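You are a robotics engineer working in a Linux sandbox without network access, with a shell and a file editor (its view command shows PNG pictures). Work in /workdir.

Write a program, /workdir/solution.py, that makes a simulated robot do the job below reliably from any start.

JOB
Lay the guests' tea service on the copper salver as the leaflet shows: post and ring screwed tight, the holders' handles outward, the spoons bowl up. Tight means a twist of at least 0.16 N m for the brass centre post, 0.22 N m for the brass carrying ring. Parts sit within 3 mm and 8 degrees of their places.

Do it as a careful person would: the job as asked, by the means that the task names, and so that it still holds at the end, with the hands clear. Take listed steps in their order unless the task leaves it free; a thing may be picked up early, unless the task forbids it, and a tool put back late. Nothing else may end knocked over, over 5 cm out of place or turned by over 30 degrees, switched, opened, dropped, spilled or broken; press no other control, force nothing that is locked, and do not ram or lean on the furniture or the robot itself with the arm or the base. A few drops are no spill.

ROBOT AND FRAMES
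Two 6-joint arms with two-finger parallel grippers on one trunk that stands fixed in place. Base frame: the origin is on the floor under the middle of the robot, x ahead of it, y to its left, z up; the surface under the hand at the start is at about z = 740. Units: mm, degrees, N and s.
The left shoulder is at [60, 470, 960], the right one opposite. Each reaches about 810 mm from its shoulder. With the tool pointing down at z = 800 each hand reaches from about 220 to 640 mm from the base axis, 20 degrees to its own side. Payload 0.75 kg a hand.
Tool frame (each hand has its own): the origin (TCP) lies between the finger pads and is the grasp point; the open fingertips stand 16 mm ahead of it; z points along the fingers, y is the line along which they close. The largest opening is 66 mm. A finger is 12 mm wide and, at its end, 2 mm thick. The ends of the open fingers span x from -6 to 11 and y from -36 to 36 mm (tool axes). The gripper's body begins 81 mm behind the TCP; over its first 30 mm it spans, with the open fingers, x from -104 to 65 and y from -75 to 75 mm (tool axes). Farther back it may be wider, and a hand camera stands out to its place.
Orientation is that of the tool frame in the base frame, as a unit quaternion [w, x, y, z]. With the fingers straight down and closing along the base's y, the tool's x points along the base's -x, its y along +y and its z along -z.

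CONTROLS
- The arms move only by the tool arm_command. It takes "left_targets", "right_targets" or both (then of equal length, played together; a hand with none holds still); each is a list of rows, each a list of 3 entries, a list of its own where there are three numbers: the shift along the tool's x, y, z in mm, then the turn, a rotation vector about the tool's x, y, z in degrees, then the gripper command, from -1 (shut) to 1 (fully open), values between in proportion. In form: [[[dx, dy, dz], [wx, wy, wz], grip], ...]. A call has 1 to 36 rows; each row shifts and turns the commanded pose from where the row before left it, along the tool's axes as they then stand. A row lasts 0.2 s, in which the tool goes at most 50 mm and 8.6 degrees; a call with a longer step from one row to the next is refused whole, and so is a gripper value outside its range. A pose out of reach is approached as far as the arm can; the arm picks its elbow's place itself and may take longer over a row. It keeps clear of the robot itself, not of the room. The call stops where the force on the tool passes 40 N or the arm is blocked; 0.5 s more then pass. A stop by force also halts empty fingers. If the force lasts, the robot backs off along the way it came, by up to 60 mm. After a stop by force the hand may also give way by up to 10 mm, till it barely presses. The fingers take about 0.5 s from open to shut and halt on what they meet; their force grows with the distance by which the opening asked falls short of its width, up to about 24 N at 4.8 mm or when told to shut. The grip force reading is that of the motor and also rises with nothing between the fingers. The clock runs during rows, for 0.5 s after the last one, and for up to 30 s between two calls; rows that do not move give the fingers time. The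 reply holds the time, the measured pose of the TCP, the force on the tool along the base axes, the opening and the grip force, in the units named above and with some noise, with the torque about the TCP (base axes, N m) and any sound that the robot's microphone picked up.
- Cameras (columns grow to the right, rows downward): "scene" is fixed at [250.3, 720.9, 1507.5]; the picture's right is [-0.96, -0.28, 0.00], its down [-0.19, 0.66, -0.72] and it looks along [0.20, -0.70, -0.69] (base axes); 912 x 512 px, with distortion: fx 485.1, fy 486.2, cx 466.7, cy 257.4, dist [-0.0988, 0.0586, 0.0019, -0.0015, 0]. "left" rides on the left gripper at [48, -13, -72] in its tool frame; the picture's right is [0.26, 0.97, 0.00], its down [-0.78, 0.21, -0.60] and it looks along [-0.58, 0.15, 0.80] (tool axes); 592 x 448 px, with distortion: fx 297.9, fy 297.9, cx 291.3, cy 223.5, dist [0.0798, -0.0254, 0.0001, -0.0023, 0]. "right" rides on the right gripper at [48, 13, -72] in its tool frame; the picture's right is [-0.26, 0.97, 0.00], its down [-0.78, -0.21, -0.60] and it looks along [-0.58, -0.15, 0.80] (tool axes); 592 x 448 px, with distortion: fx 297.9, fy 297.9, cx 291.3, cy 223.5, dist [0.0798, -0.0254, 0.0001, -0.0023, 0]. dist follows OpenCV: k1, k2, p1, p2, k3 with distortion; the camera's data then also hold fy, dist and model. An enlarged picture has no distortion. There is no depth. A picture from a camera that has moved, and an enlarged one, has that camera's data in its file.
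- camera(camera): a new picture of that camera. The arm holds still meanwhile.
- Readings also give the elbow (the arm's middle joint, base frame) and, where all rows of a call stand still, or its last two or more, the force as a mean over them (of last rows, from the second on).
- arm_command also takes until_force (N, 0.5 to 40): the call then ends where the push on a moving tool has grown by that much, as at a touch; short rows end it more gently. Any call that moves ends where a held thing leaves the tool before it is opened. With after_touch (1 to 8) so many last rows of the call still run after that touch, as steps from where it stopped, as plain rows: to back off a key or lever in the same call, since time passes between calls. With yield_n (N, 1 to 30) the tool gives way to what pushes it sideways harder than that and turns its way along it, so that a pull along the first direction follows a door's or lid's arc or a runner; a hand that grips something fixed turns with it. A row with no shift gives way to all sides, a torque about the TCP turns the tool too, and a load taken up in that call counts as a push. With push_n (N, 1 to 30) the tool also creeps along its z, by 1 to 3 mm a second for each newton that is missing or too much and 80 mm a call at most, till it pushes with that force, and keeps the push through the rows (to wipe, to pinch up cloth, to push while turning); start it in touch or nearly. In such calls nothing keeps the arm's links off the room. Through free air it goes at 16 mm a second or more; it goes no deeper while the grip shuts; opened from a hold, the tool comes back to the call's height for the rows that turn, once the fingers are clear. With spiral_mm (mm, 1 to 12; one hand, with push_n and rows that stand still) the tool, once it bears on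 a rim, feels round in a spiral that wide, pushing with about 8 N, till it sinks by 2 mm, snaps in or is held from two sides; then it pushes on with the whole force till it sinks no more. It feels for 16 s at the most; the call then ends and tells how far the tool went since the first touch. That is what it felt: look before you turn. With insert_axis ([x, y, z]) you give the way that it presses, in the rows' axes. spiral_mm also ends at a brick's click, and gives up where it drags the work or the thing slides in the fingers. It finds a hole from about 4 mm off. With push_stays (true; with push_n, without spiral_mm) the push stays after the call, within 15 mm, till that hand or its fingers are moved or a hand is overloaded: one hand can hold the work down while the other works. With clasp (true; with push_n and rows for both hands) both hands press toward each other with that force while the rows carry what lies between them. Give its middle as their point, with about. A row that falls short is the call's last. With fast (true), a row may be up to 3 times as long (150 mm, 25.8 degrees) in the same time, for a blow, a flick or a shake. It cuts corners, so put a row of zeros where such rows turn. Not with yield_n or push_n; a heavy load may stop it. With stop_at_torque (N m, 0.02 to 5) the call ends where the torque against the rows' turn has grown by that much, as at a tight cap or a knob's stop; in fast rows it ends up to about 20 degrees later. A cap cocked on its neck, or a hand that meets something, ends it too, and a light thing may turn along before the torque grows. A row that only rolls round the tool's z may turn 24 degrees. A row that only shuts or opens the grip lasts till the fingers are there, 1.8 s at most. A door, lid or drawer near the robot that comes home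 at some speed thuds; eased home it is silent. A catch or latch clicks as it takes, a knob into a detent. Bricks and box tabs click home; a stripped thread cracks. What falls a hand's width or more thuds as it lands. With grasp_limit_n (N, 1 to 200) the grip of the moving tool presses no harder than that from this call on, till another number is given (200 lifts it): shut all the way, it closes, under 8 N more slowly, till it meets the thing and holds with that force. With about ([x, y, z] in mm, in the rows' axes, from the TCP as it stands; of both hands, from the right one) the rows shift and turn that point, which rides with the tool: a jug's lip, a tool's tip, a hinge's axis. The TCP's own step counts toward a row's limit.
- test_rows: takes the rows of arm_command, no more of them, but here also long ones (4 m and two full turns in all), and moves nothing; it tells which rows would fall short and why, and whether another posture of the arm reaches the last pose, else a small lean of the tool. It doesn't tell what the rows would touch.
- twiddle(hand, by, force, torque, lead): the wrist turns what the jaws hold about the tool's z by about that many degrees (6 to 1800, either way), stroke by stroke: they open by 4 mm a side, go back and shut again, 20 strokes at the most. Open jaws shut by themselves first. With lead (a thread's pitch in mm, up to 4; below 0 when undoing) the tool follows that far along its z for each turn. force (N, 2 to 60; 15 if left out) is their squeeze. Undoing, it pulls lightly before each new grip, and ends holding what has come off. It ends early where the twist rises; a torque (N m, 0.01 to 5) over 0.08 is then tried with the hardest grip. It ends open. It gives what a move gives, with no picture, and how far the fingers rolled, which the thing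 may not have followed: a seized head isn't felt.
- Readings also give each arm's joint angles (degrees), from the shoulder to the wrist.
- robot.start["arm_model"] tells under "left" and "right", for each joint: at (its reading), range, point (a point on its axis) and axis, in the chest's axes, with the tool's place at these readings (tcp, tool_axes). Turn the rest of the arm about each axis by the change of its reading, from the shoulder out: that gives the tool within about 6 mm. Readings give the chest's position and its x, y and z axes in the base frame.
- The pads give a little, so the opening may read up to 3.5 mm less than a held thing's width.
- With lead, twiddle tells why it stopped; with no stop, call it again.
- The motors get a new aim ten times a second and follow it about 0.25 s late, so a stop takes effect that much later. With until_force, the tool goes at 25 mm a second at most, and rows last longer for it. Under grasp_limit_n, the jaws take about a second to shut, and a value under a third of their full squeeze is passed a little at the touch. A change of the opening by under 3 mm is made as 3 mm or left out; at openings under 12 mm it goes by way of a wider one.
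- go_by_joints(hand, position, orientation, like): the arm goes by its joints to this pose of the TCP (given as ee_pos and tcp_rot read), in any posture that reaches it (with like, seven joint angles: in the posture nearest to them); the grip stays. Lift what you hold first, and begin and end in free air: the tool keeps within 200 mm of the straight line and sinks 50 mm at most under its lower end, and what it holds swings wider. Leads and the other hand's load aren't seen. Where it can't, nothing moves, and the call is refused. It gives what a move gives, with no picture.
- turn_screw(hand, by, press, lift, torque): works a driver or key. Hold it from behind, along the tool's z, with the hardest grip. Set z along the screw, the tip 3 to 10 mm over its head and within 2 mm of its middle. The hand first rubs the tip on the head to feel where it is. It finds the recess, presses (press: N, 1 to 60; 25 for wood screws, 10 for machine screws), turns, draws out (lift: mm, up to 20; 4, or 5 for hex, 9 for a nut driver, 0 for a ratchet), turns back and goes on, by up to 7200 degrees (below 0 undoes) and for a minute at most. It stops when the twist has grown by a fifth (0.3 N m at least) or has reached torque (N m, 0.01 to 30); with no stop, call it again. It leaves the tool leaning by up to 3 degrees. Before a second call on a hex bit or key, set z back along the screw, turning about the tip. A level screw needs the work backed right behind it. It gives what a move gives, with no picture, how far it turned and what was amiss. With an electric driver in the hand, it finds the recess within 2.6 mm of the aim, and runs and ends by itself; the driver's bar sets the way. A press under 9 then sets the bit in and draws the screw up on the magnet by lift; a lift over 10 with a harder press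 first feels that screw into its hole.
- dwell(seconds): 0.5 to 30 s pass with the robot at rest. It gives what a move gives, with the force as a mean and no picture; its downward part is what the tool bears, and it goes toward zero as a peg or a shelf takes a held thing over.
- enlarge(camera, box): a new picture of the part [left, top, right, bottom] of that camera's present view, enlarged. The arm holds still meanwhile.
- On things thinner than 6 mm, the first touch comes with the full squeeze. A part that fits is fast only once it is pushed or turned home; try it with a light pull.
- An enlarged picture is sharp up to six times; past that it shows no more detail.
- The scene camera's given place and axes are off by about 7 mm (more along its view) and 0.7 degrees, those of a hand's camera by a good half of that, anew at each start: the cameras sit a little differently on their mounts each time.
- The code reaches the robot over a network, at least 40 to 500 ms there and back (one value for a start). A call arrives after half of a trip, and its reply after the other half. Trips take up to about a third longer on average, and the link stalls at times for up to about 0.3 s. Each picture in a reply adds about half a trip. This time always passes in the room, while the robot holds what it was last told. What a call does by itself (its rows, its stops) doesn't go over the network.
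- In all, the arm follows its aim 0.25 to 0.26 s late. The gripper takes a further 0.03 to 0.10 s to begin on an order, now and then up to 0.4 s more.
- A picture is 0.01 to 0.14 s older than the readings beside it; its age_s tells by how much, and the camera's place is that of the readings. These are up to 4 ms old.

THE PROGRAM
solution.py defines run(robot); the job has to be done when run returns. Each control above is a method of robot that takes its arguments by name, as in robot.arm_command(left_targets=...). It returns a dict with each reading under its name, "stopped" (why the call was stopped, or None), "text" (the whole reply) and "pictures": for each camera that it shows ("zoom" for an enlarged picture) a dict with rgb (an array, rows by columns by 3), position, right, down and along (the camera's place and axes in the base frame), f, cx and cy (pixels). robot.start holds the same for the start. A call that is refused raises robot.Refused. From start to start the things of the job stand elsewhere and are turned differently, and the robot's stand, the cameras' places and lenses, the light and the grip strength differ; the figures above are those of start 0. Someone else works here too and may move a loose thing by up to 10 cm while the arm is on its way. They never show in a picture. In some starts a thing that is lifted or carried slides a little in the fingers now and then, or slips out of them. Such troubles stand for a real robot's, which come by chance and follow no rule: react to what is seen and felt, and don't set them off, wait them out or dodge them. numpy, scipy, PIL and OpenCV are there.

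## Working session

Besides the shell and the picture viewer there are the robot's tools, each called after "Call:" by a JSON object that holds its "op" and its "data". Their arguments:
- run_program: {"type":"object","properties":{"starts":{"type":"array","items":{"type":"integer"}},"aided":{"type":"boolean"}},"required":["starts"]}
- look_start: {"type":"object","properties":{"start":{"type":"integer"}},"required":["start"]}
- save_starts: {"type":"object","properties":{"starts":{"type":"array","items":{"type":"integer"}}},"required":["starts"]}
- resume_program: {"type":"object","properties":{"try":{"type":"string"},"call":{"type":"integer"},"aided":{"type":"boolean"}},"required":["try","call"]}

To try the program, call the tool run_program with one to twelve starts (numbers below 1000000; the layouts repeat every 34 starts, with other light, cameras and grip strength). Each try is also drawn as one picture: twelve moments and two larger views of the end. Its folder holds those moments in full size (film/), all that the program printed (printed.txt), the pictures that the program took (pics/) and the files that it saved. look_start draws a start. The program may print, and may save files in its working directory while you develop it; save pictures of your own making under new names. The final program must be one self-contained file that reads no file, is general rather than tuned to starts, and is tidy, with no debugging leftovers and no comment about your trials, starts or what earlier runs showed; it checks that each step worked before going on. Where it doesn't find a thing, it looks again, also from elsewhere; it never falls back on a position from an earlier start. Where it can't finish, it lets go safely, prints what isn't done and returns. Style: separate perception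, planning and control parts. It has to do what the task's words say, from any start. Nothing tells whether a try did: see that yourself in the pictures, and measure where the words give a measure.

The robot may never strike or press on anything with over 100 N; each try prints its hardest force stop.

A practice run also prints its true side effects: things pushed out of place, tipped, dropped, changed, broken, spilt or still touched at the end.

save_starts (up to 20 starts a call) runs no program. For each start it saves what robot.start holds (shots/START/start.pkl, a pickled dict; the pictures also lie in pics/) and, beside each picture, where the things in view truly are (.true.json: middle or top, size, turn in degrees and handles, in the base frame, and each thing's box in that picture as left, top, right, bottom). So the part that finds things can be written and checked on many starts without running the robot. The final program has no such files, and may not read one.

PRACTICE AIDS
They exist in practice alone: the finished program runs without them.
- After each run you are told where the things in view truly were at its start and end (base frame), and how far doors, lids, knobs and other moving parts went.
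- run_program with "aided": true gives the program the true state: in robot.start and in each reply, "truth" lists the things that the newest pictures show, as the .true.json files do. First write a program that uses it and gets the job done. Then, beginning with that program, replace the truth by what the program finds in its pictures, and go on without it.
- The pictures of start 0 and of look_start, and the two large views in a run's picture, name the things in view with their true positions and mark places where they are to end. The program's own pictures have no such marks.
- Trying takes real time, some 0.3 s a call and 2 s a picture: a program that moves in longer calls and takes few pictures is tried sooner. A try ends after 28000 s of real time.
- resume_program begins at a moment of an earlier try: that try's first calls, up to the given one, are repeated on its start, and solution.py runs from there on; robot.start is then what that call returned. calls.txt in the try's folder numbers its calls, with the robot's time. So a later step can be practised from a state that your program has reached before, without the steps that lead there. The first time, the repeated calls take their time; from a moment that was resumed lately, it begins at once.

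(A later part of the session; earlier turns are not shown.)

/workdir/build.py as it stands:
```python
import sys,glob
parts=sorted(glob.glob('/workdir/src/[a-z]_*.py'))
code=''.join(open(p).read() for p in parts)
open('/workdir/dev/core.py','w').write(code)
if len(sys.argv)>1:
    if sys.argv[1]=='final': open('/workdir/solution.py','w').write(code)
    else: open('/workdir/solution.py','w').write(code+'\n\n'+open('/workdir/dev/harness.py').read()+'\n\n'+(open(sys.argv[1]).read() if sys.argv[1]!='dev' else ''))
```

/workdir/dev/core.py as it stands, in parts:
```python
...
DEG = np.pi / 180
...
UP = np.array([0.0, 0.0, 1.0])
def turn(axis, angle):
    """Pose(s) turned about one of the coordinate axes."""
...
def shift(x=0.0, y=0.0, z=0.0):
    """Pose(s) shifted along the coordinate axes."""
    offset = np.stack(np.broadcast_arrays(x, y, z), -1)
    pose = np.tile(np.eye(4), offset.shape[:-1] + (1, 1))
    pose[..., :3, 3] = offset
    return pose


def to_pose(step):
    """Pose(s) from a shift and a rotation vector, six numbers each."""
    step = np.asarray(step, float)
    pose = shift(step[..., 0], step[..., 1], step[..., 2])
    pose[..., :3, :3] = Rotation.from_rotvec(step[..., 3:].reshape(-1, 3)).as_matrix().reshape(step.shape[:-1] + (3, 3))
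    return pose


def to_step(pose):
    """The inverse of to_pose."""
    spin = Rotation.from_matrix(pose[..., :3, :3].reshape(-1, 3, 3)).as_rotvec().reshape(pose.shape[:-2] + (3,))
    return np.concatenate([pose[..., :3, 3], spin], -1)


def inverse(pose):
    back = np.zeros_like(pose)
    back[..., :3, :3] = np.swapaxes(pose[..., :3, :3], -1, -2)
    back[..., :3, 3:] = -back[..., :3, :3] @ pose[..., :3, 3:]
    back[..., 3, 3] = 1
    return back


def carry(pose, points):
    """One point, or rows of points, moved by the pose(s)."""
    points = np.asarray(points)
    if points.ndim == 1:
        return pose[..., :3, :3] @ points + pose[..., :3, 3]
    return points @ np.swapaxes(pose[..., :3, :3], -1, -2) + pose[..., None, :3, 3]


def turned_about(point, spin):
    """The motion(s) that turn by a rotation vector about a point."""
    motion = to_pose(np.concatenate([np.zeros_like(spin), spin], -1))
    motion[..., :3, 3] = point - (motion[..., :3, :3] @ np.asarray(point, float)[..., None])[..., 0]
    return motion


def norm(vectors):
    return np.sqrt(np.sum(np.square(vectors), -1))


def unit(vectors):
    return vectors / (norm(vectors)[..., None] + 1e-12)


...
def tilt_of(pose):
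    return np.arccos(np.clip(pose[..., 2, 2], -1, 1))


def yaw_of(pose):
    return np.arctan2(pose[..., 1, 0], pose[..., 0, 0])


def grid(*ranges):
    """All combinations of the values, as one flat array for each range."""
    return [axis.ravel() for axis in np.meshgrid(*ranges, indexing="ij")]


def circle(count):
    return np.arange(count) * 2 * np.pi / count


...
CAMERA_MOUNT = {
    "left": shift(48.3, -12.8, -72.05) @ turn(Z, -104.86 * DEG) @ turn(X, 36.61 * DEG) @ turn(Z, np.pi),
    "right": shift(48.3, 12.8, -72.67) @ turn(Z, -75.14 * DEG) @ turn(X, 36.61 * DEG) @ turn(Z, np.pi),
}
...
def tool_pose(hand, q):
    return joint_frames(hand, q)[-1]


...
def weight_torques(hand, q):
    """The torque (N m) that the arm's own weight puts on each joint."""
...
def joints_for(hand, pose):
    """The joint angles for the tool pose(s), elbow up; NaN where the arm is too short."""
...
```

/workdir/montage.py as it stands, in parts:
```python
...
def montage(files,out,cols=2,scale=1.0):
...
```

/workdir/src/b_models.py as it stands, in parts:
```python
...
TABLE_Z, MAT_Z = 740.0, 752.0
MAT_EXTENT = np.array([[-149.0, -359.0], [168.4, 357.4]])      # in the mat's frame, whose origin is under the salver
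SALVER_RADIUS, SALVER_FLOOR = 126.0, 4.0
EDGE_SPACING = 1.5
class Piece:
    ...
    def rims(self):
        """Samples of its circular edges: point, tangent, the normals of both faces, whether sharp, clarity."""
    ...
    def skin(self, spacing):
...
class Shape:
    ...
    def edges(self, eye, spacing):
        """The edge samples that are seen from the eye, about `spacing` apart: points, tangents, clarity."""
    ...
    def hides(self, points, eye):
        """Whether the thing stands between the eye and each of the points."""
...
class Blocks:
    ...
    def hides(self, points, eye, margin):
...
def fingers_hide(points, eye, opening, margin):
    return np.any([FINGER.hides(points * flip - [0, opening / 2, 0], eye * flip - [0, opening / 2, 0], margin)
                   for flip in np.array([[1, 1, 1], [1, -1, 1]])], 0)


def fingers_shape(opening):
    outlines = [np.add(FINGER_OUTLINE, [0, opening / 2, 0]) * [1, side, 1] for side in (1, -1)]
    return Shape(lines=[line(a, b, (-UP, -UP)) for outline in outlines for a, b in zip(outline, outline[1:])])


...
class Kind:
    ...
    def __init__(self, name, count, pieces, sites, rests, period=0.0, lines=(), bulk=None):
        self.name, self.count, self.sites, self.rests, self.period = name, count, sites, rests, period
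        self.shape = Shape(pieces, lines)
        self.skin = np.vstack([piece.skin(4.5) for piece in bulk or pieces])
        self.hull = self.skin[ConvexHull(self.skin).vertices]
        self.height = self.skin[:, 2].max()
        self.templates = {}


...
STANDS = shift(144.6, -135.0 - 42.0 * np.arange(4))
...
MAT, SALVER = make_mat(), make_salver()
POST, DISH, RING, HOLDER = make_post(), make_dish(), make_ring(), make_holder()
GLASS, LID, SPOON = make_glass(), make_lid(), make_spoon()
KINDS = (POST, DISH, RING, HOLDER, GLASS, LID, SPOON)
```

```bash
cd /workdir/src; cat > c_perception.py <<'E'


# ======================================================================================================================
# Perception
# ======================================================================================================================

RANDOM = np.random.default_rng(0)
DIRECTIONS = 8          # edge directions that the response maps tell apart
TEMPLATE_SIZE = 64


class View:
    """One undistorted picture of a hand's camera. `mount` and `camera` are filled in by the calibration."""

    def __init__(self, hand, picture, joints, opening):
        self.hand, self.joints, self.opening = hand, joints, opening
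        self.focal, self.centre = float(picture["f"]), np.array([picture["cx"], picture["cy"]], np.float32)
        self.size = np.array(picture["rgb"].shape[1::-1])
        image = cv2.GaussianBlur(picture["rgb"].astype(np.float32), (0, 0), 0.6)
        red, green, blue = cv2.split(image)
        total = red + green + blue + 40
        self.features = cv2.merge([np.sqrt(total / 3 - 5) * 0.094, (blue - red) / total * 1.5, (green - red) / total * 2.5])
        self.mount = self.camera = self.maps = None

    @property
    def tool(self):
        return self.camera @ inverse(self.mount)

    def project(self, points):
        return self.focal * points[..., :2] / np.maximum(points[..., 2:], 1) + self.centre

    def sees(self, points):
        """Whether points of the camera's frame are in the picture and not behind a finger."""
        pixels = self.project(points)
        seen = (points[:, 2] > 20) & np.all((pixels > 5) & (pixels < self.size - 6), 1)
        seen[seen] = ~fingers_hide(carry(self.mount, points[seen]), self.mount[:3, 3], self.opening, 0.9)
        return seen

    def visible_edges(self, shape, pose, others=(), pixels_apart=4.0):
        """The edge samples in view of a shape at a pose in the camera's frame, behind others (shape, pose)."""
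        eye = inverse(pose)[:3, 3]
        samples = shape.edges(eye, pixels_apart * norm(eye - shape.centre) / self.focal)
        samples = samples[self.sees(carry(pose, samples[:, :3]))]
        for other, other_pose in others:
            back = inverse(other_pose)
            samples = samples[~other.hides(carry(back @ pose, samples[:, :3]), back[:3, 3])]
        return samples

    def nearest_edges(self, pixels, along, spread):
        """For each pixel, how far across its direction the most likely edge lies, and how clear that edge is."""
        across = np.column_stack([along[:, 1], -along[:, 0]])
        reach = np.ceil(2.5 * spread) + 2
        offsets = np.arange(-reach, reach + 0.1, 0.5)
        taps = (pixels[:, None, None] + offsets[:, None, None] * across[:, None, None]
                + np.array([-1.5, 0, 1.5])[:, None] * along[:, None, None]).reshape(len(pixels), -1, 2)
        profile = cv2.remap(self.features, taps.astype(np.float32), None, cv2.INTER_LINEAR,
                            borderMode=cv2.BORDER_REPLICATE).reshape(len(pixels), -1, 3, 3).mean(2)
        slope, offsets = norm(profile[:, 2:] - profile[:, :-2]), offsets[2:-2]
        before, here, after = slope[:, :-2], slope[:, 1:-1], slope[:, 2:]
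        merit = ((here >= after) & (here > before)) * here / (here + 0.06) * np.exp(-0.5 * (offsets / spread) ** 2)
        best = np.arange(len(pixels)), merit.argmax(1)
        before, here, after = before[best], here[best], after[best]
        distance = offsets[best[1]] + 0.25 * (before - after) / np.minimum(before - 2 * here + after, -1e-9)
        found = merit[best] > 0
        return np.where(found, distance, 0), found * here ** 2 / (here ** 2 + 0.04 ** 2)

    def misfit(self, samples, pose, spread):
        """Each sample's distance to its edge in the picture, the edge's clarity and the distance's rate of change."""
        points, tangents = carry(pose, samples[:, :3]), samples[:, 3:6] @ pose[:3, :3].T
        slant = points[:, :2] / points[:, 2:]
        along = unit(tangents[:, :2] - slant * tangents[:, 2:])
        distance, clarity = self.nearest_edges(self.project(points), along, spread)
        rate = np.column_stack([along[:, 1], -along[:, 0], along[:, 0] * slant[:, 1] - along[:, 1] * slant[:, 0]])
        rate = (rate * self.focal / points[:, 2:]) @ pose[:3, :3]
        return distance, clarity, np.hstack([rate, np.cross(samples[:, :3], rate)])

    def response_maps(self):
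        """For each direction, how much more than by chance an edge runs near each pixel; zero on the fingers."""
        if self.maps is None:
            gx, gy = (cv2.Sobel(self.features, cv2.CV_32F, dx, 1 - dx) / 8 for dx in (1, 0))
            xx, yy, xy = (cv2.GaussianBlur(product.sum(2), (0, 0), 0.9) for product in (gx * gx, gy * gy, gx * gy))
            power, angle = np.hypot(xx - yy, 2 * xy), np.arctan2(2 * xy, xx - yy)
            strength = power / (power + 0.015 ** 2) * power / (xx + yy + 1e-9)
            maps = np.array([cv2.GaussianBlur(cv2.dilate(strength * np.maximum(-np.cos(angle - double), 0) ** 2,
                                                         np.ones((3, 3))), (0, 0), 1.3) for double in circle(DIRECTIONS)])
            maps -= 0.15 + 0.6 * cv2.blur(maps.mean(0), (15, 15))
            columns, rows = np.meshgrid(*(np.linspace(0, size - 1, size // 6) for size in self.size))
            rays = np.column_stack([(np.column_stack([columns.ravel(), rows.ravel()]) - self.centre) / self.focal,
                                    np.ones(rows.size)])
            clear = self.sees(300 * rays).reshape(rows.shape) if self.mount is not None else np.ones(rows.shape)
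            self.maps = maps * (cv2.resize(clear.astype(np.float32), tuple(self.size.tolist())) > 0.9)
            self.maps[:, [0, -1]] = self.maps[:, :, [0, -1]] = 0
        return self.maps

    def response(self, samples, poses):
        """The mean response of edge samples (one set, or a set for each pose) at poses in the camera's frame."""
        samples, poses = samples.astype(np.float32, copy=False), poses.astype(np.float32)
        points = poses[:, :3, :3] @ np.swapaxes(samples[..., :3], -1, -2) + poses[:, :3, 3:]
        tangents = poses[:, :3, :3] @ np.swapaxes(samples[..., 3:6], -1, -2)
        depth = np.maximum(points[:, 2], 1)
        x, y = points[:, 0] / depth, points[:, 1] / depth
        angle = np.arctan2(tangents[:, 1] - y * tangents[:, 2], tangents[:, 0] - x * tangents[:, 2])
        width, height = self.size.tolist()
        index = ((angle * (DIRECTIONS / np.pi) + (DIRECTIONS + 0.5)).astype(np.int32) % DIRECTIONS * height
                 + np.clip(y * self.focal + (self.centre[1] + 0.5), 0, height - 1).astype(np.int32)) * width
        index += np.clip(x * self.focal + (self.centre[0] + 0.5), 0, width - 1).astype(np.int32)
        return np.sum(self.response_maps().ravel()[index] * samples[..., 6], 1) / samples[..., 6].sum(-1)


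def fit(edges_at, poses_of, start, mean, information, spreads):
    """Gauss-Newton on the distances between modelled and pictured edges, with a normal prior on the parameters.

    poses_of(parameters) lists poses in a camera's frame; edges_at(poses) lists the view and the edge samples of each.
    Returns the parameters, their information matrix, and for each pose the weights of matched and of visible samples.
    """
    state, nudges = start.copy(), np.vstack([np.zeros(len(start)), 1e-5 * np.eye(len(start))])
    for spread in spreads:
        terms = edges_at(poses_of(state))
        for _ in range(2):
            total, pull, matches = information.copy(), information @ (mean - state), []
            for (view, samples), poses in zip(terms, poses_of(state + nudges)):
                if len(samples) < 4:
                    matches.append((0.0, 0.0))
                    continue
                distance, clarity, rate = view.misfit(samples, poses[0], spread)
                weight = samples[:, 6] * clarity / (1 + (distance / (0.8 * spread)) ** 2) ** 2
                weight *= min(1, 130 / (weight.sum() + 1e-9)) / spread ** 2
                rate = rate @ to_step(inverse(poses[0]) @ poses[1:]).T / 1e-5
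                total += rate.T @ (rate * weight[:, None])
                pull += rate.T @ (weight * distance)
                matches.append((samples[:, 6] @ (clarity * (np.abs(distance) < 1)), samples[:, 6].sum()))
            state = state + np.linalg.solve(total, pull)
    return state, total, np.array(matches)


def support(matches):
    """The share of the visible edge samples that lie on edges of the pictures; low where few are visible."""
    matched, visible = np.reshape(matches, (-1, 2)).sum(0)
    return matched / (visible + 4)


def explore(score, mean, spread, count, keep):
    """A random search about the mean, which then narrows; returns the best few parameter sets."""
    trials = mean + np.vstack([np.zeros(len(mean)), RANDOM.normal(size=(count, len(mean))) @ spread.T])
    best = trials[np.argsort(-np.concatenate([score(part) for part in np.array_split(trials, count // 5000 + 1)]))[:16]]
    for scale in (0.3, 0.15, 0.07, 0.03):
        trials = best[:, None] + scale * RANDOM.normal(size=(len(best), 40, len(mean))) @ spread.T
        trials[:, 0] = best
        scores = score(trials.reshape(-1, len(mean))).reshape(len(best), -1)
        best = trials[np.arange(len(best)), scores.argmax(1)]
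    return best[np.argsort(-scores.max(1))[:keep]]


def thinned(samples, count):
    return samples[np.linspace(0, len(samples) - 1, count).astype(int)]


class Calibration:
    """A Kalman filter over both arms' joint offsets, give and camera mounts, and the places of mat and salver."""

    ARM = {"left": 0, "right": 16}
    ARM_SPREAD = np.r_[np.array([1.5, 1, 1.5, 3, 1.5, 3.5]) * DEG, np.array([0.15, 0.3, 0.7, 0.7]) * DEG,
                       4, 4, 4, np.full(3, 0.5 * DEG)]
    VIEW_SPREAD = np.r_[0.7, 0.7, 0.7, np.full(3, 0.13 * DEG)]      # what is left unexplained in a single view

    def __init__(self):
        self.state = np.r_[np.zeros(32), 460, 120, 0, 0, 0, 0]
        self.covariance = np.diag(np.r_[self.ARM_SPREAD, self.ARM_SPREAD, 70, 80, 3 * DEG, 0.5, 0.5, 0.3 * DEG] ** 2)

    def joint_errors(self, hand, joints, state=None):
        """By how much the true joint angles exceed the readings."""
        own = (self.state if state is None else state)[..., self.ARM[hand]:]
        errors = own[..., :6] + 0 * joints
        errors[..., 1:5] += own[..., 6:10] * weight_torques(hand, joints)[..., 1:5]
        return errors

    def mount(self, hand, state=None):
        return CAMERA_MOUNT[hand] @ to_pose((self.state if state is None else state)[..., self.ARM[hand]:][..., 10:16])

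    def mat(self, state=None):
        state = self.state if state is None else state
        return shift(state[..., 32], state[..., 33], MAT_Z) @ turn(Z, state[..., 34])

    def salver(self, state=None):
        state = self.state if state is None else state
        return self.mat(state) @ shift(state[..., 35], state[..., 36]) @ turn(Z, state[..., 37])

    def camera(self, view, state):
        tool = tool_pose(view.hand, view.joints + self.joint_errors(view.hand, view.joints, state))
        return tool @ self.mount(view.hand, state) @ to_pose(state[..., 38:])

    def loosen_salver(self, distance):
        self.covariance[35:, 35:] += np.diag([distance, distance, distance / 60]) ** 2

    def fit_mount(self, view):
        """Finds where the camera sits on the hand, from the outline of the open, empty fingers."""
        outline = thinned(fingers_shape(view.opening).rims[:, [0, 1, 2, 3, 4, 5, 13]], 130)

        def poses_of(state):
            return [inverse(self.mount(view.hand, state))]

        start, = explore(lambda states: view.response(outline, poses_of(states)[0]), self.state,
                         1.2 * np.linalg.cholesky(self.covariance), 4000, 1)
        state, information, matches = fit(lambda poses: [(view, outline)], poses_of, start, self.state,
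                                          np.linalg.inv(self.covariance), (3, 2, 1, 1))
        view.maps = None
        if support(matches) > 0.6:
            self.state, self.covariance = state, np.linalg.inv(information)
        return support(matches) > 0.6

    def locate(self, view, things, held=None):
        """Finds the view's camera from the salver and the mat, and learns from it. Returns whether they were seen."""
        mean = np.r_[self.state, np.zeros(6)]
        covariance = np.diag(np.r_[np.zeros(38), self.VIEW_SPREAD ** 2])
        covariance[:38, :38] = self.covariance
        view.mount, view.camera = self.mount(view.hand), self.camera(view, mean)

        def poses_of(state):
            back = inverse(self.camera(view, state))
            return [back @ self.salver(state), back @ self.mat(state)]

        def edges_at(poses):
            others = [(thing.kind.shape, poses[1] @ inverse(self.mat()) @ thing.pose) for thing in things]
            others += [(held[0].shape, inverse(view.mount) @ held[1])] if held else []
            return [(view, view.visible_edges(SALVER, poses[0], others, 7)),
                    (view, view.visible_edges(MAT, poses[1], others + [(SALVER, poses[0])], 7))]

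        spread = np.linalg.cholesky(covariance)
        guesses = poses_of(mean + RANDOM.normal(size=(60, 44)) @ spread.T)[0]
        ahead = carry(inverse(poses_of(mean)[0]), [0, 0, 200.0])
        doubt = norm(view.project(carry(guesses, ahead)).std(0))
        starts = [mean]
        if doubt > 4:
            eye = inverse(poses_of(mean)[0])[:3, 3]
            outlines = [thinned(shape.edges(eye, 4), count) for shape, count in ((SALVER, 70), (MAT, 60))]
            starts = explore(lambda states: sum(map(view.response, outlines, poses_of(states))), mean, 1.2 * spread,
                             int(np.clip(10 * doubt ** 2, 2000, 40000)), 3)
        spreads = (4, 3, 2, 1.4, 1) if doubt > 4 else (3, 1.7, 1)
        state, information, matches = max((fit(edges_at, poses_of, start, mean, np.linalg.inv(covariance), spreads)
                                           for start in starts), key=lambda result: support(result[2]))
        if support(matches) < 0.42 or matches[:, 0].sum() < (100 if doubt > 4 else 10):
            return False
        self.state, self.covariance = state[:38], np.linalg.inv(information)[:38, :38]
        view.mount, view.camera = self.mount(view.hand), self.camera(view, state)
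        return True


class Thing:
    """A part that has been found. `place` names where on the salver it sits, once it does."""

    def __init__(self, kind, pose):
        self.kind, self.pose, self.place = kind, pose, None

    @property
    def middle(self):
        return carry(self.pose, self.kind.shape.centre)


class World:
    """What is known of the table."""

    def __init__(self):
        self.calibration, self.things = Calibration(), []

    def of_kind(self, kind):
        return [thing for thing in self.things if thing.kind is kind]

    def others(self, thing):
        return [other for other in self.things if other is not thing]

    def beyond_mat(self, points):
        """How far points lie outside the mat along its x and y; negative inside."""
        local = carry(inverse(self.calibration.mat()), points)[..., :2]
        return np.maximum(MAT_EXTENT[0] - local, local - MAT_EXTENT[1])

    def level(self, points):
        """The height of the table, the mat or the salver's floor under the points."""
        on_salver = norm(points[..., :2] - self.calibration.salver()[:2, 3]) < SALVER_RADIUS
        return np.where(self.beyond_mat(points).max(-1) < 0, MAT_Z + SALVER_FLOOR * on_salver, TABLE_Z)

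    def occluders(self, view, thing=None):
        back = inverse(view.camera)
        return ([(other.kind.shape, back @ other.pose) for other in self.others(thing)]
                + [(SALVER, back @ self.calibration.salver()), (MAT, back @ self.calibration.mat())])


def fit_thing(world, views, kind, pose, spread, thing=None, search=0, axes=np.eye(4)):
    """Fits a thing's pose to the views. `spread` is the doubt about its shift and turn, along the given axes.

    With `search`, so many random poses are tried first. Returns the pose and the matches.
    """
    frame = axes.copy()
    frame[:3, 3] = carry(pose, kind.shape.centre)
    backs, others = [inverse(view.camera) for view in views], [world.occluders(view, thing) for view in views]

    def moved(state):
        return frame @ to_pose(state) @ (inverse(frame) @ pose)

    def poses_of(state):
        return [back @ moved(state) for back in backs]

    def edges_at(poses):
        return [(view, view.visible_edges(kind.shape, seen, hiding)) for view, seen, hiding in zip(views, poses, others)]

    zero, spread = np.zeros(6), np.array(spread, float)
    starts = [zero]
    if search:
        outlines = [thinned(kind.shape.edges(inverse(seen)[:3, 3], 2), TEMPLATE_SIZE) for seen in poses_of(zero)]
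        starts += list(explore(lambda states: sum(map(View.response, views, outlines, poses_of(states))), zero,
                               np.diag(spread), search, 2))
    state, _, matches = max((fit(edges_at, poses_of, start, zero, np.diag(spread ** -2), (3, 2, 1.3, 1))
                             for start in starts),
                            key=lambda result: support(result[2]) - 0.004 * np.sum((result[0] / spread) ** 2))
    return moved(state), matches


def templates(kind, eyes):
    """Sets of edge samples of the kind for viewpoints in its own frame, from a table by direction."""
    towards = unit(eyes - kind.shape.centre)
    keys = (np.round(np.arccos(np.clip(towards[:, 2], -1, 1)) / (10 * DEG)).astype(int) * 24
            + np.round(np.arctan2(towards[:, 1], towards[:, 0]) / (15 * DEG)).astype(int) % 24)
    present, index = np.unique(keys, return_inverse=True)
    for key in set(present.tolist()) - set(kind.templates):
        eye = carry(turn(Z, key % 24 * 15 * DEG) @ turn(Y, key // 24 * 10 * DEG), 300 * UP) + kind.shape.centre
        samples = kind.shape.edges(eye, EDGE_SPACING)
        share = np.cumsum(samples[:, 6]) / samples[:, 6].sum()
        kind.templates[key] = samples[np.searchsorted(share, (np.arange(TEMPLATE_SIZE) + 0.5) / TEMPLATE_SIZE)]
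        kind.templates[key][:, 6] = 1
    return np.array([kind.templates[key] for key in present.tolist()], np.float32), index


def evidence(views, kind, poses, stride=1):
    """How well the views bear out the kind at each of the poses, from every stride-th sample of its templates."""
    total, middles = np.zeros(len(poses)), carry(poses, kind.shape.centre)
    for view in views:
        back = inverse(view.camera)
        ahead = carry(back, middles)
        pixels = view.project(ahead)
        chosen = np.flatnonzero((ahead[:, 2] > 40) & (norm(ahead) < 480) & np.all((pixels > 0) & (pixels < view.size), 1))
        for part in np.array_split(chosen, len(chosen) // 8000 + 1) if len(chosen) else ():
            eyes = np.einsum("nji,nj->ni", poses[part, :3, :3], view.camera[:3, 3] - poses[part, :3, 3])
            table, index = templates(kind, eyes)
            total[part] += view.response(table[:, ::stride][index], back @ poses[part]) * np.minimum(1, 300 / norm(ahead[part]))
    return total


def rest_turns(kind, lean):
    """The orientations in which a thing of the kind may rest with that lean."""
    if lean % 180 == 0:
        return turn(Z, circle(12)[:6] if kind.period == np.pi else np.zeros(1)) @ turn(X, lean * DEG)
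    spins = (np.pi / 2 + np.array([-0.9, 0.9]) * np.pi / 2) if kind is HOLDER else np.zeros(1)
    heading, spin = grid(circle(30), spins)
    return turn(Z, heading) @ turn(X, lean * DEG) @ turn(Z, spin)


def stood(kind, turns, spots, levels):
    """Poses with the given orientations, their middles over the spots and their lowest points at the levels."""
    middle, lowest = carry(turns, kind.shape.centre), carry(turns, kind.hull)[..., 2].min(-1)
    return shift(spots[:, 0, None] - middle[:, 0], spots[:, 1, None] - middle[:, 1], levels[:, None] - lowest) @ turns


def rest_poses(world, kind, lean, spots):
    """The poses in which a loose thing may rest over the spots, also propped on the mat's edge."""
    turns = rest_turns(kind, lean)
    poses = [stood(kind, turns, spots, world.level(spots))]
    beyond, mat = world.beyond_mat(spots), world.calibration.mat()
    outward = np.sign(carry(inverse(mat), spots)[:, :2])
    for axis, side, prop in itertools.product((X, Y), (-1, 1), (12 * DEG, 24 * DEG)):
        near = spots[(np.abs(beyond[:, axis] - 12) < 22) & (beyond[:, 1 - axis] < 15) & (outward[:, axis] == side)]
        tipped = turned_about(np.zeros(3), np.cross(UP, mat[:3, axis] * side) * prop) @ turns
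        poses.append(stood(kind, tipped, near, np.full(len(near), TABLE_Z)))
    return np.concatenate([group.reshape(-1, 4, 4) for group in poses])


def settled(world, kind, pose):
    """The pose set exactly into a rest on flat ground if it is close to one, else None."""
    lean = min(kind.rests, key=lambda rest: abs(rest * DEG - tilt_of(pose))) * DEG
    middle = carry(pose, kind.shape.centre)
    rest = turned_about(middle, unit(np.cross(UP, pose[:3, 2])) * (lean - tilt_of(pose))) @ pose
    points = carry(rest, kind.hull)
    gaps = points[:, 2] - world.level(points)
    flat = np.ptp(world.level(np.vstack([points[gaps < gaps.min() + 0.5].mean(0), middle]))) == 0
    return shift(z=-gaps.min()) @ rest if flat and abs(lean - tilt_of(pose)) < 5 * DEG and abs(gaps.min()) < 4 else None


LOOSE_SPREAD = (4, 4, 3, 6 * DEG, 6 * DEG, 12 * DEG)
RESTING_SPREAD = (4, 4, 0.8, 1 * DEG, 1 * DEG, 12 * DEG)
FOUND = 0.5             # the least support with which a thing counts as seen


def refine(world, views, kind, pose, thing=None, search=300):
    """Fits a loose thing near the pose, as resting flat if the views allow it. Returns the pose and its matches."""
    views = [view for view in views if norm(view.camera[:3, 3] - pose[:3, 3]) < 520
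             and view.sees(carry(inverse(view.camera) @ pose, kind.skin[::10])).mean() > 0.15]
    if not views:
        return pose, np.zeros((1, 2))
    if kind is HOLDER and tilt_of(pose) < 40 * DEG and search:
        spun = pose @ turn(Z, circle(72))
        pose = spun[sum(view.response(HANDLE_EDGES, inverse(view.camera) @ spun) for view in views).argmax()]
    pose, matches = fit_thing(world, views, kind, pose, LOOSE_SPREAD, thing, search)
    rest = settled(world, kind, pose)
    if rest is not None:
        rest, rest_matches = fit_thing(world, views, kind, rest, RESTING_SPREAD, thing)
        if support(rest_matches) > support(matches) - 0.06:
            return rest, rest_matches
    return pose, matches


def overlaps(kind, pose, thing):
    """Whether a thing of the kind at the pose would take up another one's room."""
    inner = kind.shape.centre + 0.7 * (kind.skin[::4] - kind.shape.centre)
    points = carry(inverse(thing.pose) @ pose, inner)
    return np.mean(np.all(points @ thing.kind.faces[:, :3].T + thing.kind.faces[:, 3] < 0, 1)) > 0.12


def busy_spots(world, views, low, high, step=4.0):
    """The spots of a region of the mat's frame that no view shows to be bare and that some view shows at all."""
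    x, y = grid(np.arange(low[0], high[0], step), np.arange(low[1], high[1], step))
    spots = carry(world.calibration.mat(), np.column_stack([x, y, np.full(len(x), 8.0)]))
    bare, shown = np.zeros(len(spots), bool), np.zeros(len(spots), bool)
    for view in views:
        maps, ahead = view.response_maps(), carry(inverse(view.camera), spots)
        to_edge = cv2.distanceTransform(((maps.max(0) < 0.3) & (maps[0] != 0)).astype(np.uint8), cv2.DIST_L2, 3)
        column, row = np.clip(view.project(ahead), 0, view.size - 1).astype(int).T
        seen = (maps[0, row, column] != 0) & (ahead[:, 2] > 40) & (norm(ahead) < 480)
        bare |= seen & (to_edge[row, column] * ahead[:, 2] / view.focal > 30)
        shown |= seen
    return spots[shown & ~bare]


def detect(world, views, kind, lean, spots):
    """Adds to the world the things of the kind with that lean which the views show, while some are missing."""
    for thing in world.things:
        if thing.place is None and thing.kind is not SPOON:
            spots = spots[norm(spots[:, :2] - thing.middle[:2]) > 0.75 * thing.kind.hull[:, 1].max() + 4]
    if not len(spots) or len(world.of_kind(kind)) >= kind.count:
        return
    poses = rest_poses(world, kind, lean, spots)
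    poses = poses[np.argsort(-evidence(views, kind, poses, 6))[:max(3000, len(poses) // 40)]]
    scores = evidence(views, kind, poses)
    candidates = []
    for _ in range(kind.count - len(world.of_kind(kind)) + 3):
        if not len(poses) or scores.max() < 0.15:
            break
        pose = poses[scores.argmax()]
        apart = norm(carry(poses, kind.shape.centre) - carry(pose, kind.shape.centre)) > 14
        poses, scores = poses[apart], scores[apart]
        candidates.append(refine(world, views, kind, pose))
    for pose, matches in sorted(candidates, key=lambda candidate: -support(candidate[1])):
        if (support(matches) > FOUND and matches[:, 0].sum() > 25 and len(world.of_kind(kind)) < kind.count
                and not any(overlaps(kind, pose, thing) for thing in world.things)):
            world.things.append(Thing(kind, pose))


def fit_spoon(world, views, socket, thing=None):
    """Fits a spoon that stands in a stand or a tube, however it is turned. Returns the pose and its matches."""
    lean, heading, spin = grid(np.array([0, 4 * DEG]), circle(6), circle(24)[:12])
    poses = socket @ turn(Z, heading) @ turn(X, lean) @ turn(Z, spin - heading)
    return fit_thing(world, views, SPOON, poses[evidence(views, SPOON, poses).argmax()],
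                     (2, 2, 1, 2.5 * DEG, 2.5 * DEG, 10 * DEG), thing, 300)
E
python3 - <<'E'
import re
p='/workdir/src/b_models.py'; s=open(p).read()
s=s.replace("""        self.hull = self.skin[ConvexHull(self.skin).vertices]
""","""        hull = ConvexHull(self.skin)
        self.hull, self.faces = self.skin[hull.vertices], hull.equations[::4]
""")
s=s.replace("""KINDS = (POST, DISH, RING, HOLDER, GLASS, LID, SPOON)
""","""KINDS = (POST, DISH, RING, HOLDER, GLASS, LID, SPOON)
HANDLE_EDGES = np.array([(x, y, 40, 1, 0, 0, 1) for x in np.arange(30, 48) for y in (-2.4, 2.4)])
""")
open(p,'w').write(s)
E
cd ..; python3 build.py; cd dev; cat > dbg.py <<'E'
import sys,pickle,json,time
sys.path.insert(0,'/workdir'); from montage import montage
from core import *
np.set_printoptions(suppress=True,linewidth=200,precision=2)
def cam_of(p):
    T=shift(*p['position']); u,_,vt=np.linalg.svd(np.c_[p['right'],p['down'],p['along']]); T[:3,:3]=u@vt; return T
def overlay(view,rgb,items,k=2,others=()):
    im=cv2.resize(np.ascontiguousarray(rgb[...,::-1]),None,fx=k,fy=k,interpolation=cv2.INTER_CUBIC); b=inverse(view.camera)
    for shape,pose,col in items:
        s=view.visible_edges(shape,b@pose,[(a,b@c) for a,c,_ in items if c is not pose],4/k*1.5)
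        for p in view.project(carry(b@pose,s[:,:3])): cv2.circle(im,tuple((((p+.5)*k-.5)*16).astype(int).tolist()),11,col,-1,cv2.LINE_AA,4)
    return im
def world_items(w): return [(SALVER,w.calibration.salver(),(255,0,255)),(MAT,w.calibration.mat(),(255,0,255))]+[(t.kind.shape,t.pose,(0,255,0)) for t in w.things]
E
cat > t1.py <<'E'
from dbg import *
s=int(sys.argv[1]); L=pickle.load(open(f'../runs/005_start{s}/log.pkl','rb')); w=World(); V=[]
for i in [12,15,27,30,45,48,51,57,72]:
    e=L[i]; h=e['cam']; v=View(h,e['pic'],joints_for(h,cam_of(e['pic'])@inverse(CAMERA_MOUNT[h])),e['r'][h+'_finger_gap']); t=time.time()
    m=w.calibration.fit_mount(v) if i in(12,48) else None
    ok=w.calibration.locate(v,[]); print(i,h,m,ok,w.calibration.state[32:],w.calibration.mount(h)[:3,3],round(time.time()-t,2)); v.rgb=e['pic']['rgb']
    if ok: V.append(v)
t=time.time(); spots=busy_spots(w,V,(-215,-480),(330,620)); spots=spots[norm(spots[:,:2]-w.calibration.salver()[:2,3])>135]; print(len(spots),time.time()-t)
import core; r0=core.refine
def ref(*a,**k):
    p,m=r0(*a,**k); print('    cand',a[2].name,p[:3,3].round(),round(tilt_of(p)/DEG),round(support(m),2),m[:,0].sum().round(),len(m)); return p,m
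core.refine=ref
for st in w.calibration.mat()@STANDS:
    p,m=fit_spoon(w,V,st); print('spoon',carry(p,[0,0,52.]),tilt_of(p)/DEG,yaw_of(p)/DEG,support(m)); w.things.append(Thing(SPOON,p))
for kind,lean in ((HOLDER,0),(DISH,0),(LID,0),(GLASS,0),(POST,0),(RING,0),(RING,99),(GLASS,86)):
    t=time.time(); detect(w,V,kind,lean,spots); print(kind.name,lean,round(time.time()-t,1))
for t in w.things: print(t.kind.name,t.pose[:3,3],round(tilt_of(t.pose)/DEG),round(yaw_of(t.pose)/DEG))
montage([overlay(v,v.rgb,world_items(w),1.3) for v in V],'../v/m.png',3)
E
python3 t1.py 2
```

```text
12 left True True [385.27 110.76   0.03   0.1   -0.02  -0.  ] [ 50.67 -13.75 -75.55] 0.77
15 left None True [380.42 114.62  -0.     0.07  -0.04  -0.  ] [ 50.84 -13.72 -75.42] 0.31
27 left None True [380.98 114.5   -0.     0.02  -0.04  -0.  ] [ 50.84 -13.71 -75.42] 0.35
30 left None True [380.28 113.13  -0.01   0.02  -0.02  -0.  ] [ 50.83 -13.69 -75.42] 0.05
45 left None True [380.6  113.48  -0.01   0.01  -0.1   -0.  ] [ 50.8  -13.76 -75.41] 0.05
48 right True True [384.67 117.1    0.     0.01  -0.06  -0.  ] [ 53.7   18.86 -78.87] 0.63
51 right None True [382.87 115.67  -0.    -0.    -0.01  -0.  ] [ 53.74  18.89 -78.82] 0.32
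57 right None True [384.01 116.72   0.     0.03  -0.05  -0.  ] [ 53.81  18.82 -78.78] 0.05
72 right None True [384.21 116.92   0.     0.02  -0.09  -0.  ] [ 53.81  18.85 -78.76] 0.05
15986 0.432753324508667
spoon [520.35 -19.82 803.69] 2.6298267822886743 54.0208405941278 0.46710056210754486
spoon [523.12 -61.87 803.19] 4.33354502153521 66.7243463924118 0.50409746395451
spoon [ 525.2  -101.79  803.25] 7.276874300019157 64.12570835657954 0.4619447997345456
spoon [ 525.82 -143.83  803.39] 6.514845949053029 86.36158196970875 0.556347869008238
    cand holder [349. 308. 752.] 2 0.56 310.0 4
    cand holder [264. 309. 753.] 1 0.58 306.0 3
    cand holder [433. 308. 753.] 1 0.57 339.0 4
    cand holder [250. -73. 752.] 1 0.27 132.0 4
    cand holder [ 351. -201.  751.] 0 0.22 133.0 4
    cand holder [349. 309. 752.] 2 0.55 308.0 4
    cand holder [ 508. -205.  752.] 0 0.27 92.0 2
holder 0 1.8
    cand dish [250. -80. 751.] 0 0.45 272.0 4
    cand dish [ 345. -192.  752.] 0 0.18 145.0 4
    cand dish [250. -81. 751.] 0 0.45 274.0 4
    cand dish [540. 116. 754.] 35 0.27 214.0 8
dish 0 1.3
    cand lid [ 347. -196.  752.] 0 0.55 146.0 4
    cand lid [ 247. -228.  752.] 1 0.54 100.0 3
    cand lid [ 524. -200.  752.] 1 0.88 138.0 2
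    cand lid [251. -78. 749.] 7 0.48 93.0 4
    cand lid [ 354. -269.  742.] 8 0.69 110.0 2
    cand lid [251. -78. 748.] 8 0.48 93.0 4
    cand lid [249. -85. 749.] 18 0.39 77.0 4
lid 0 1.1
    cand glass [249. -76. 748.] 12 0.37 87.0 4
    cand glass [350. 428. 752.] 0 0.48 67.0 2
    cand glass [433. 429. 752.] 0 0.54 57.0 2
    cand glass [322. 305. 748.] 2 0.24 77.0 4
    cand glass [257. -64. 748.] 7 0.27 71.0 3
    cand glass [577. 119. 740.] 1 0.23 81.0 6
    cand glass [ 568. -119.  752.] 25 0.16 25.0 3
glass 0 1.4
    cand post [457. -84. 752.] 0 0.43 328.0 7
    cand post [247. -69. 745.] 14 0.28 45.0 2
    cand post [259. -71. 743.] 14 0.26 54.0 3
    cand post [ 533. -144.  745.] 23 0.18 41.0 5
post 0 1.0
    cand ring [380. -84. 751.] 0 0.47 243.0 7
    cand ring [457. -85. 750.] 7 0.34 165.0 7
    cand ring [175. 176. 740.] 1 0.2 82.0 7
    cand ring [236. 306. 740.] 5 0.52 73.0 3
ring 0 1.7
ring 99 0.0
    cand glass [194.  37. 754.] 83 0.32 169.0 9
    cand glass [178.  89. 755.] 82 0.29 148.0 9
    cand glass [185.  58. 757.] 83 0.33 178.0 9
    cand glass [197.  27. 757.] 83 0.32 167.0 9
    cand glass [207.  12. 758.] 77 0.31 141.0 9
    cand glass [261. -56. 771.] 83 0.34 197.0 7
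glass 86 5.0
spoon [522.67 -19.25 751.74] 3 54
spoon [527.01 -61.28 751.34] 4 67
spoon [530.54 -97.93 751.67] 7 64
spoon [ 531.71 -143.62  751.72] 7 86
holder [263.75 309.43 752.73] 1 90
holder [433.25 307.53 753.15] 1 90
holder [349.25 308.39 752.33] 2 89
lid [ 524.28 -200.3   751.77] 1 0
lid [ 353.64 -269.44  741.58] 8 0
lid [ 347.08 -196.38  751.62] 0 0
lid [ 246.81 -227.55  751.76] 1 0
glass [433.25 428.97 751.94] 0 0
ring [235.5  305.95 739.99] 5 90
```

```bash
cd /workdir && ls -la . src dev && cat build.py
```

```text
.:
total 60
drwxr-xr-x  9 agent agent 4096 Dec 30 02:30 .
drwxr-xr-x 22 root  root  4096 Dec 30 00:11 ..
-rw-r--r--  1 agent agent  415 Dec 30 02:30 build.py
drwxr-xr-x  3 agent agent 4096 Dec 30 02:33 dev
-rw-r--r--  1 agent agent  783 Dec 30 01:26 geo.py
-rw-r--r--  1 agent agent 1178 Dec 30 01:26 lay.py
-rw-r--r--  1 agent agent  629 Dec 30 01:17 montage.py
drwxr-xr-x  2 agent agent 4096 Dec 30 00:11 pics
drwxr-xr-x 10 agent agent 4096 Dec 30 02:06 runs
drwxr-xr-x 42 agent agent 4096 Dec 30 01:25 shots
-rw-r--r--  1 agent agent 2728 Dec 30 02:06 solution.py
drwxr-xr-x  2 agent agent 4096 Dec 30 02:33 src
drwxr-xr-x  3 agent agent 4096 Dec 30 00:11 start0
drwxr-xr-x  2 agent agent 4096 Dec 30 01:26 v

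dev:
total 6544
drwxr-xr-x 3 agent agent    4096 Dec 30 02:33 .
drwxr-xr-x 9 agent agent    4096 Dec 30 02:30 ..
drwxr-xr-x 2 agent agent    4096 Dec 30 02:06 __pycache__
-rw-r--r-- 1 agent agent    1141 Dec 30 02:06 cal2.pkl
-rw-r--r-- 1 agent agent     549 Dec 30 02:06 cal2.py
-rw-r--r-- 1 agent agent   49161 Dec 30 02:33 core.py
-rw-r--r-- 1 agent agent    1956 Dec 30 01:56 d1.py
-rw-r--r-- 1 agent agent     911 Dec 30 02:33 dbg.py
-rw-r--r-- 1 agent agent    8506 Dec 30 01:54 edges.py
-rw-r--r-- 1 agent agent 4798839 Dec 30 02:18 f1.pkl
-rw-r--r-- 1 agent agent    1340 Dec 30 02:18 f1.py
-rw-r--r-- 1 agent agent    1116 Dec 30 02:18 f2.py
-rw-r--r-- 1 agent agent     783 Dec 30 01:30 geo.py
-rw-r--r-- 1 agent agent    1759 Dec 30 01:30 kin.py
-rw-r--r-- 1 agent agent    1373 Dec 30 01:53 m1.py
-rw-r--r-- 1 agent agent    1120 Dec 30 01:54 m2.pkl
-rw-r--r-- 1 agent agent     818 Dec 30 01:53 m2.py
-rw-r--r-- 1 agent agent  865873 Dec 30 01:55 m3.pkl
-rw-r--r-- 1 agent agent    1059 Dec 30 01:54 m3.py
-rw-r--r-- 1 agent agent  865997 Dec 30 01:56 m4.pkl
-rw-r--r-- 1 agent agent     878 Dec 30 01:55 m4.py
-rw-r--r-- 1 agent agent    1422 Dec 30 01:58 m5.py
-rw-r--r-- 1 agent agent    1310 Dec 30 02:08 m6.py
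-rw-r--r-- 1 agent agent     460 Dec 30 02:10 m7.py
-rw-r--r-- 1 agent agent    3287 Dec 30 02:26 p1.py
-rw-r--r-- 1 agent agent     728 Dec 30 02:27 p2.py
-rw-r--r-- 1 agent agent    1788 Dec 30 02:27 p3.py
-rw-r--r-- 1 agent agent    2489 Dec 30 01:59 rig.py
-rw-r--r-- 1 agent agent    1425 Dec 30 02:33 t1.py

src:
total 64
drwxr-xr-x 2 agent agent  4096 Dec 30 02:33 .
drwxr-xr-x 9 agent agent  4096 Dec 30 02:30 ..
-rw-r--r-- 1 agent agent  6910 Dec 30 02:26 a_geometry.py
-rw-r--r-- 1 agent agent 16501 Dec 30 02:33 b_models.py
-rw-r--r-- 1 agent agent 25750 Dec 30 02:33 c_perception.py
import sys,glob
parts=sorted(glob.glob('/workdir/src/[a-z]_*.py'))
code=''.join(open(p).read() for p in parts)
open('/workdir/dev/core.py','w').write(code)
if len(sys.argv)>1:
    if sys.argv[1]=='final': open('/workdir/solution.py','w').write(code)
    else: open('/workdir/solution.py','w').write(code+'\n\n'+open('/workdir/dev/harness.py').read()+'\n\n'+(open(sys.argv[1]).read() if sys.argv[1]!='dev' else ''))
```

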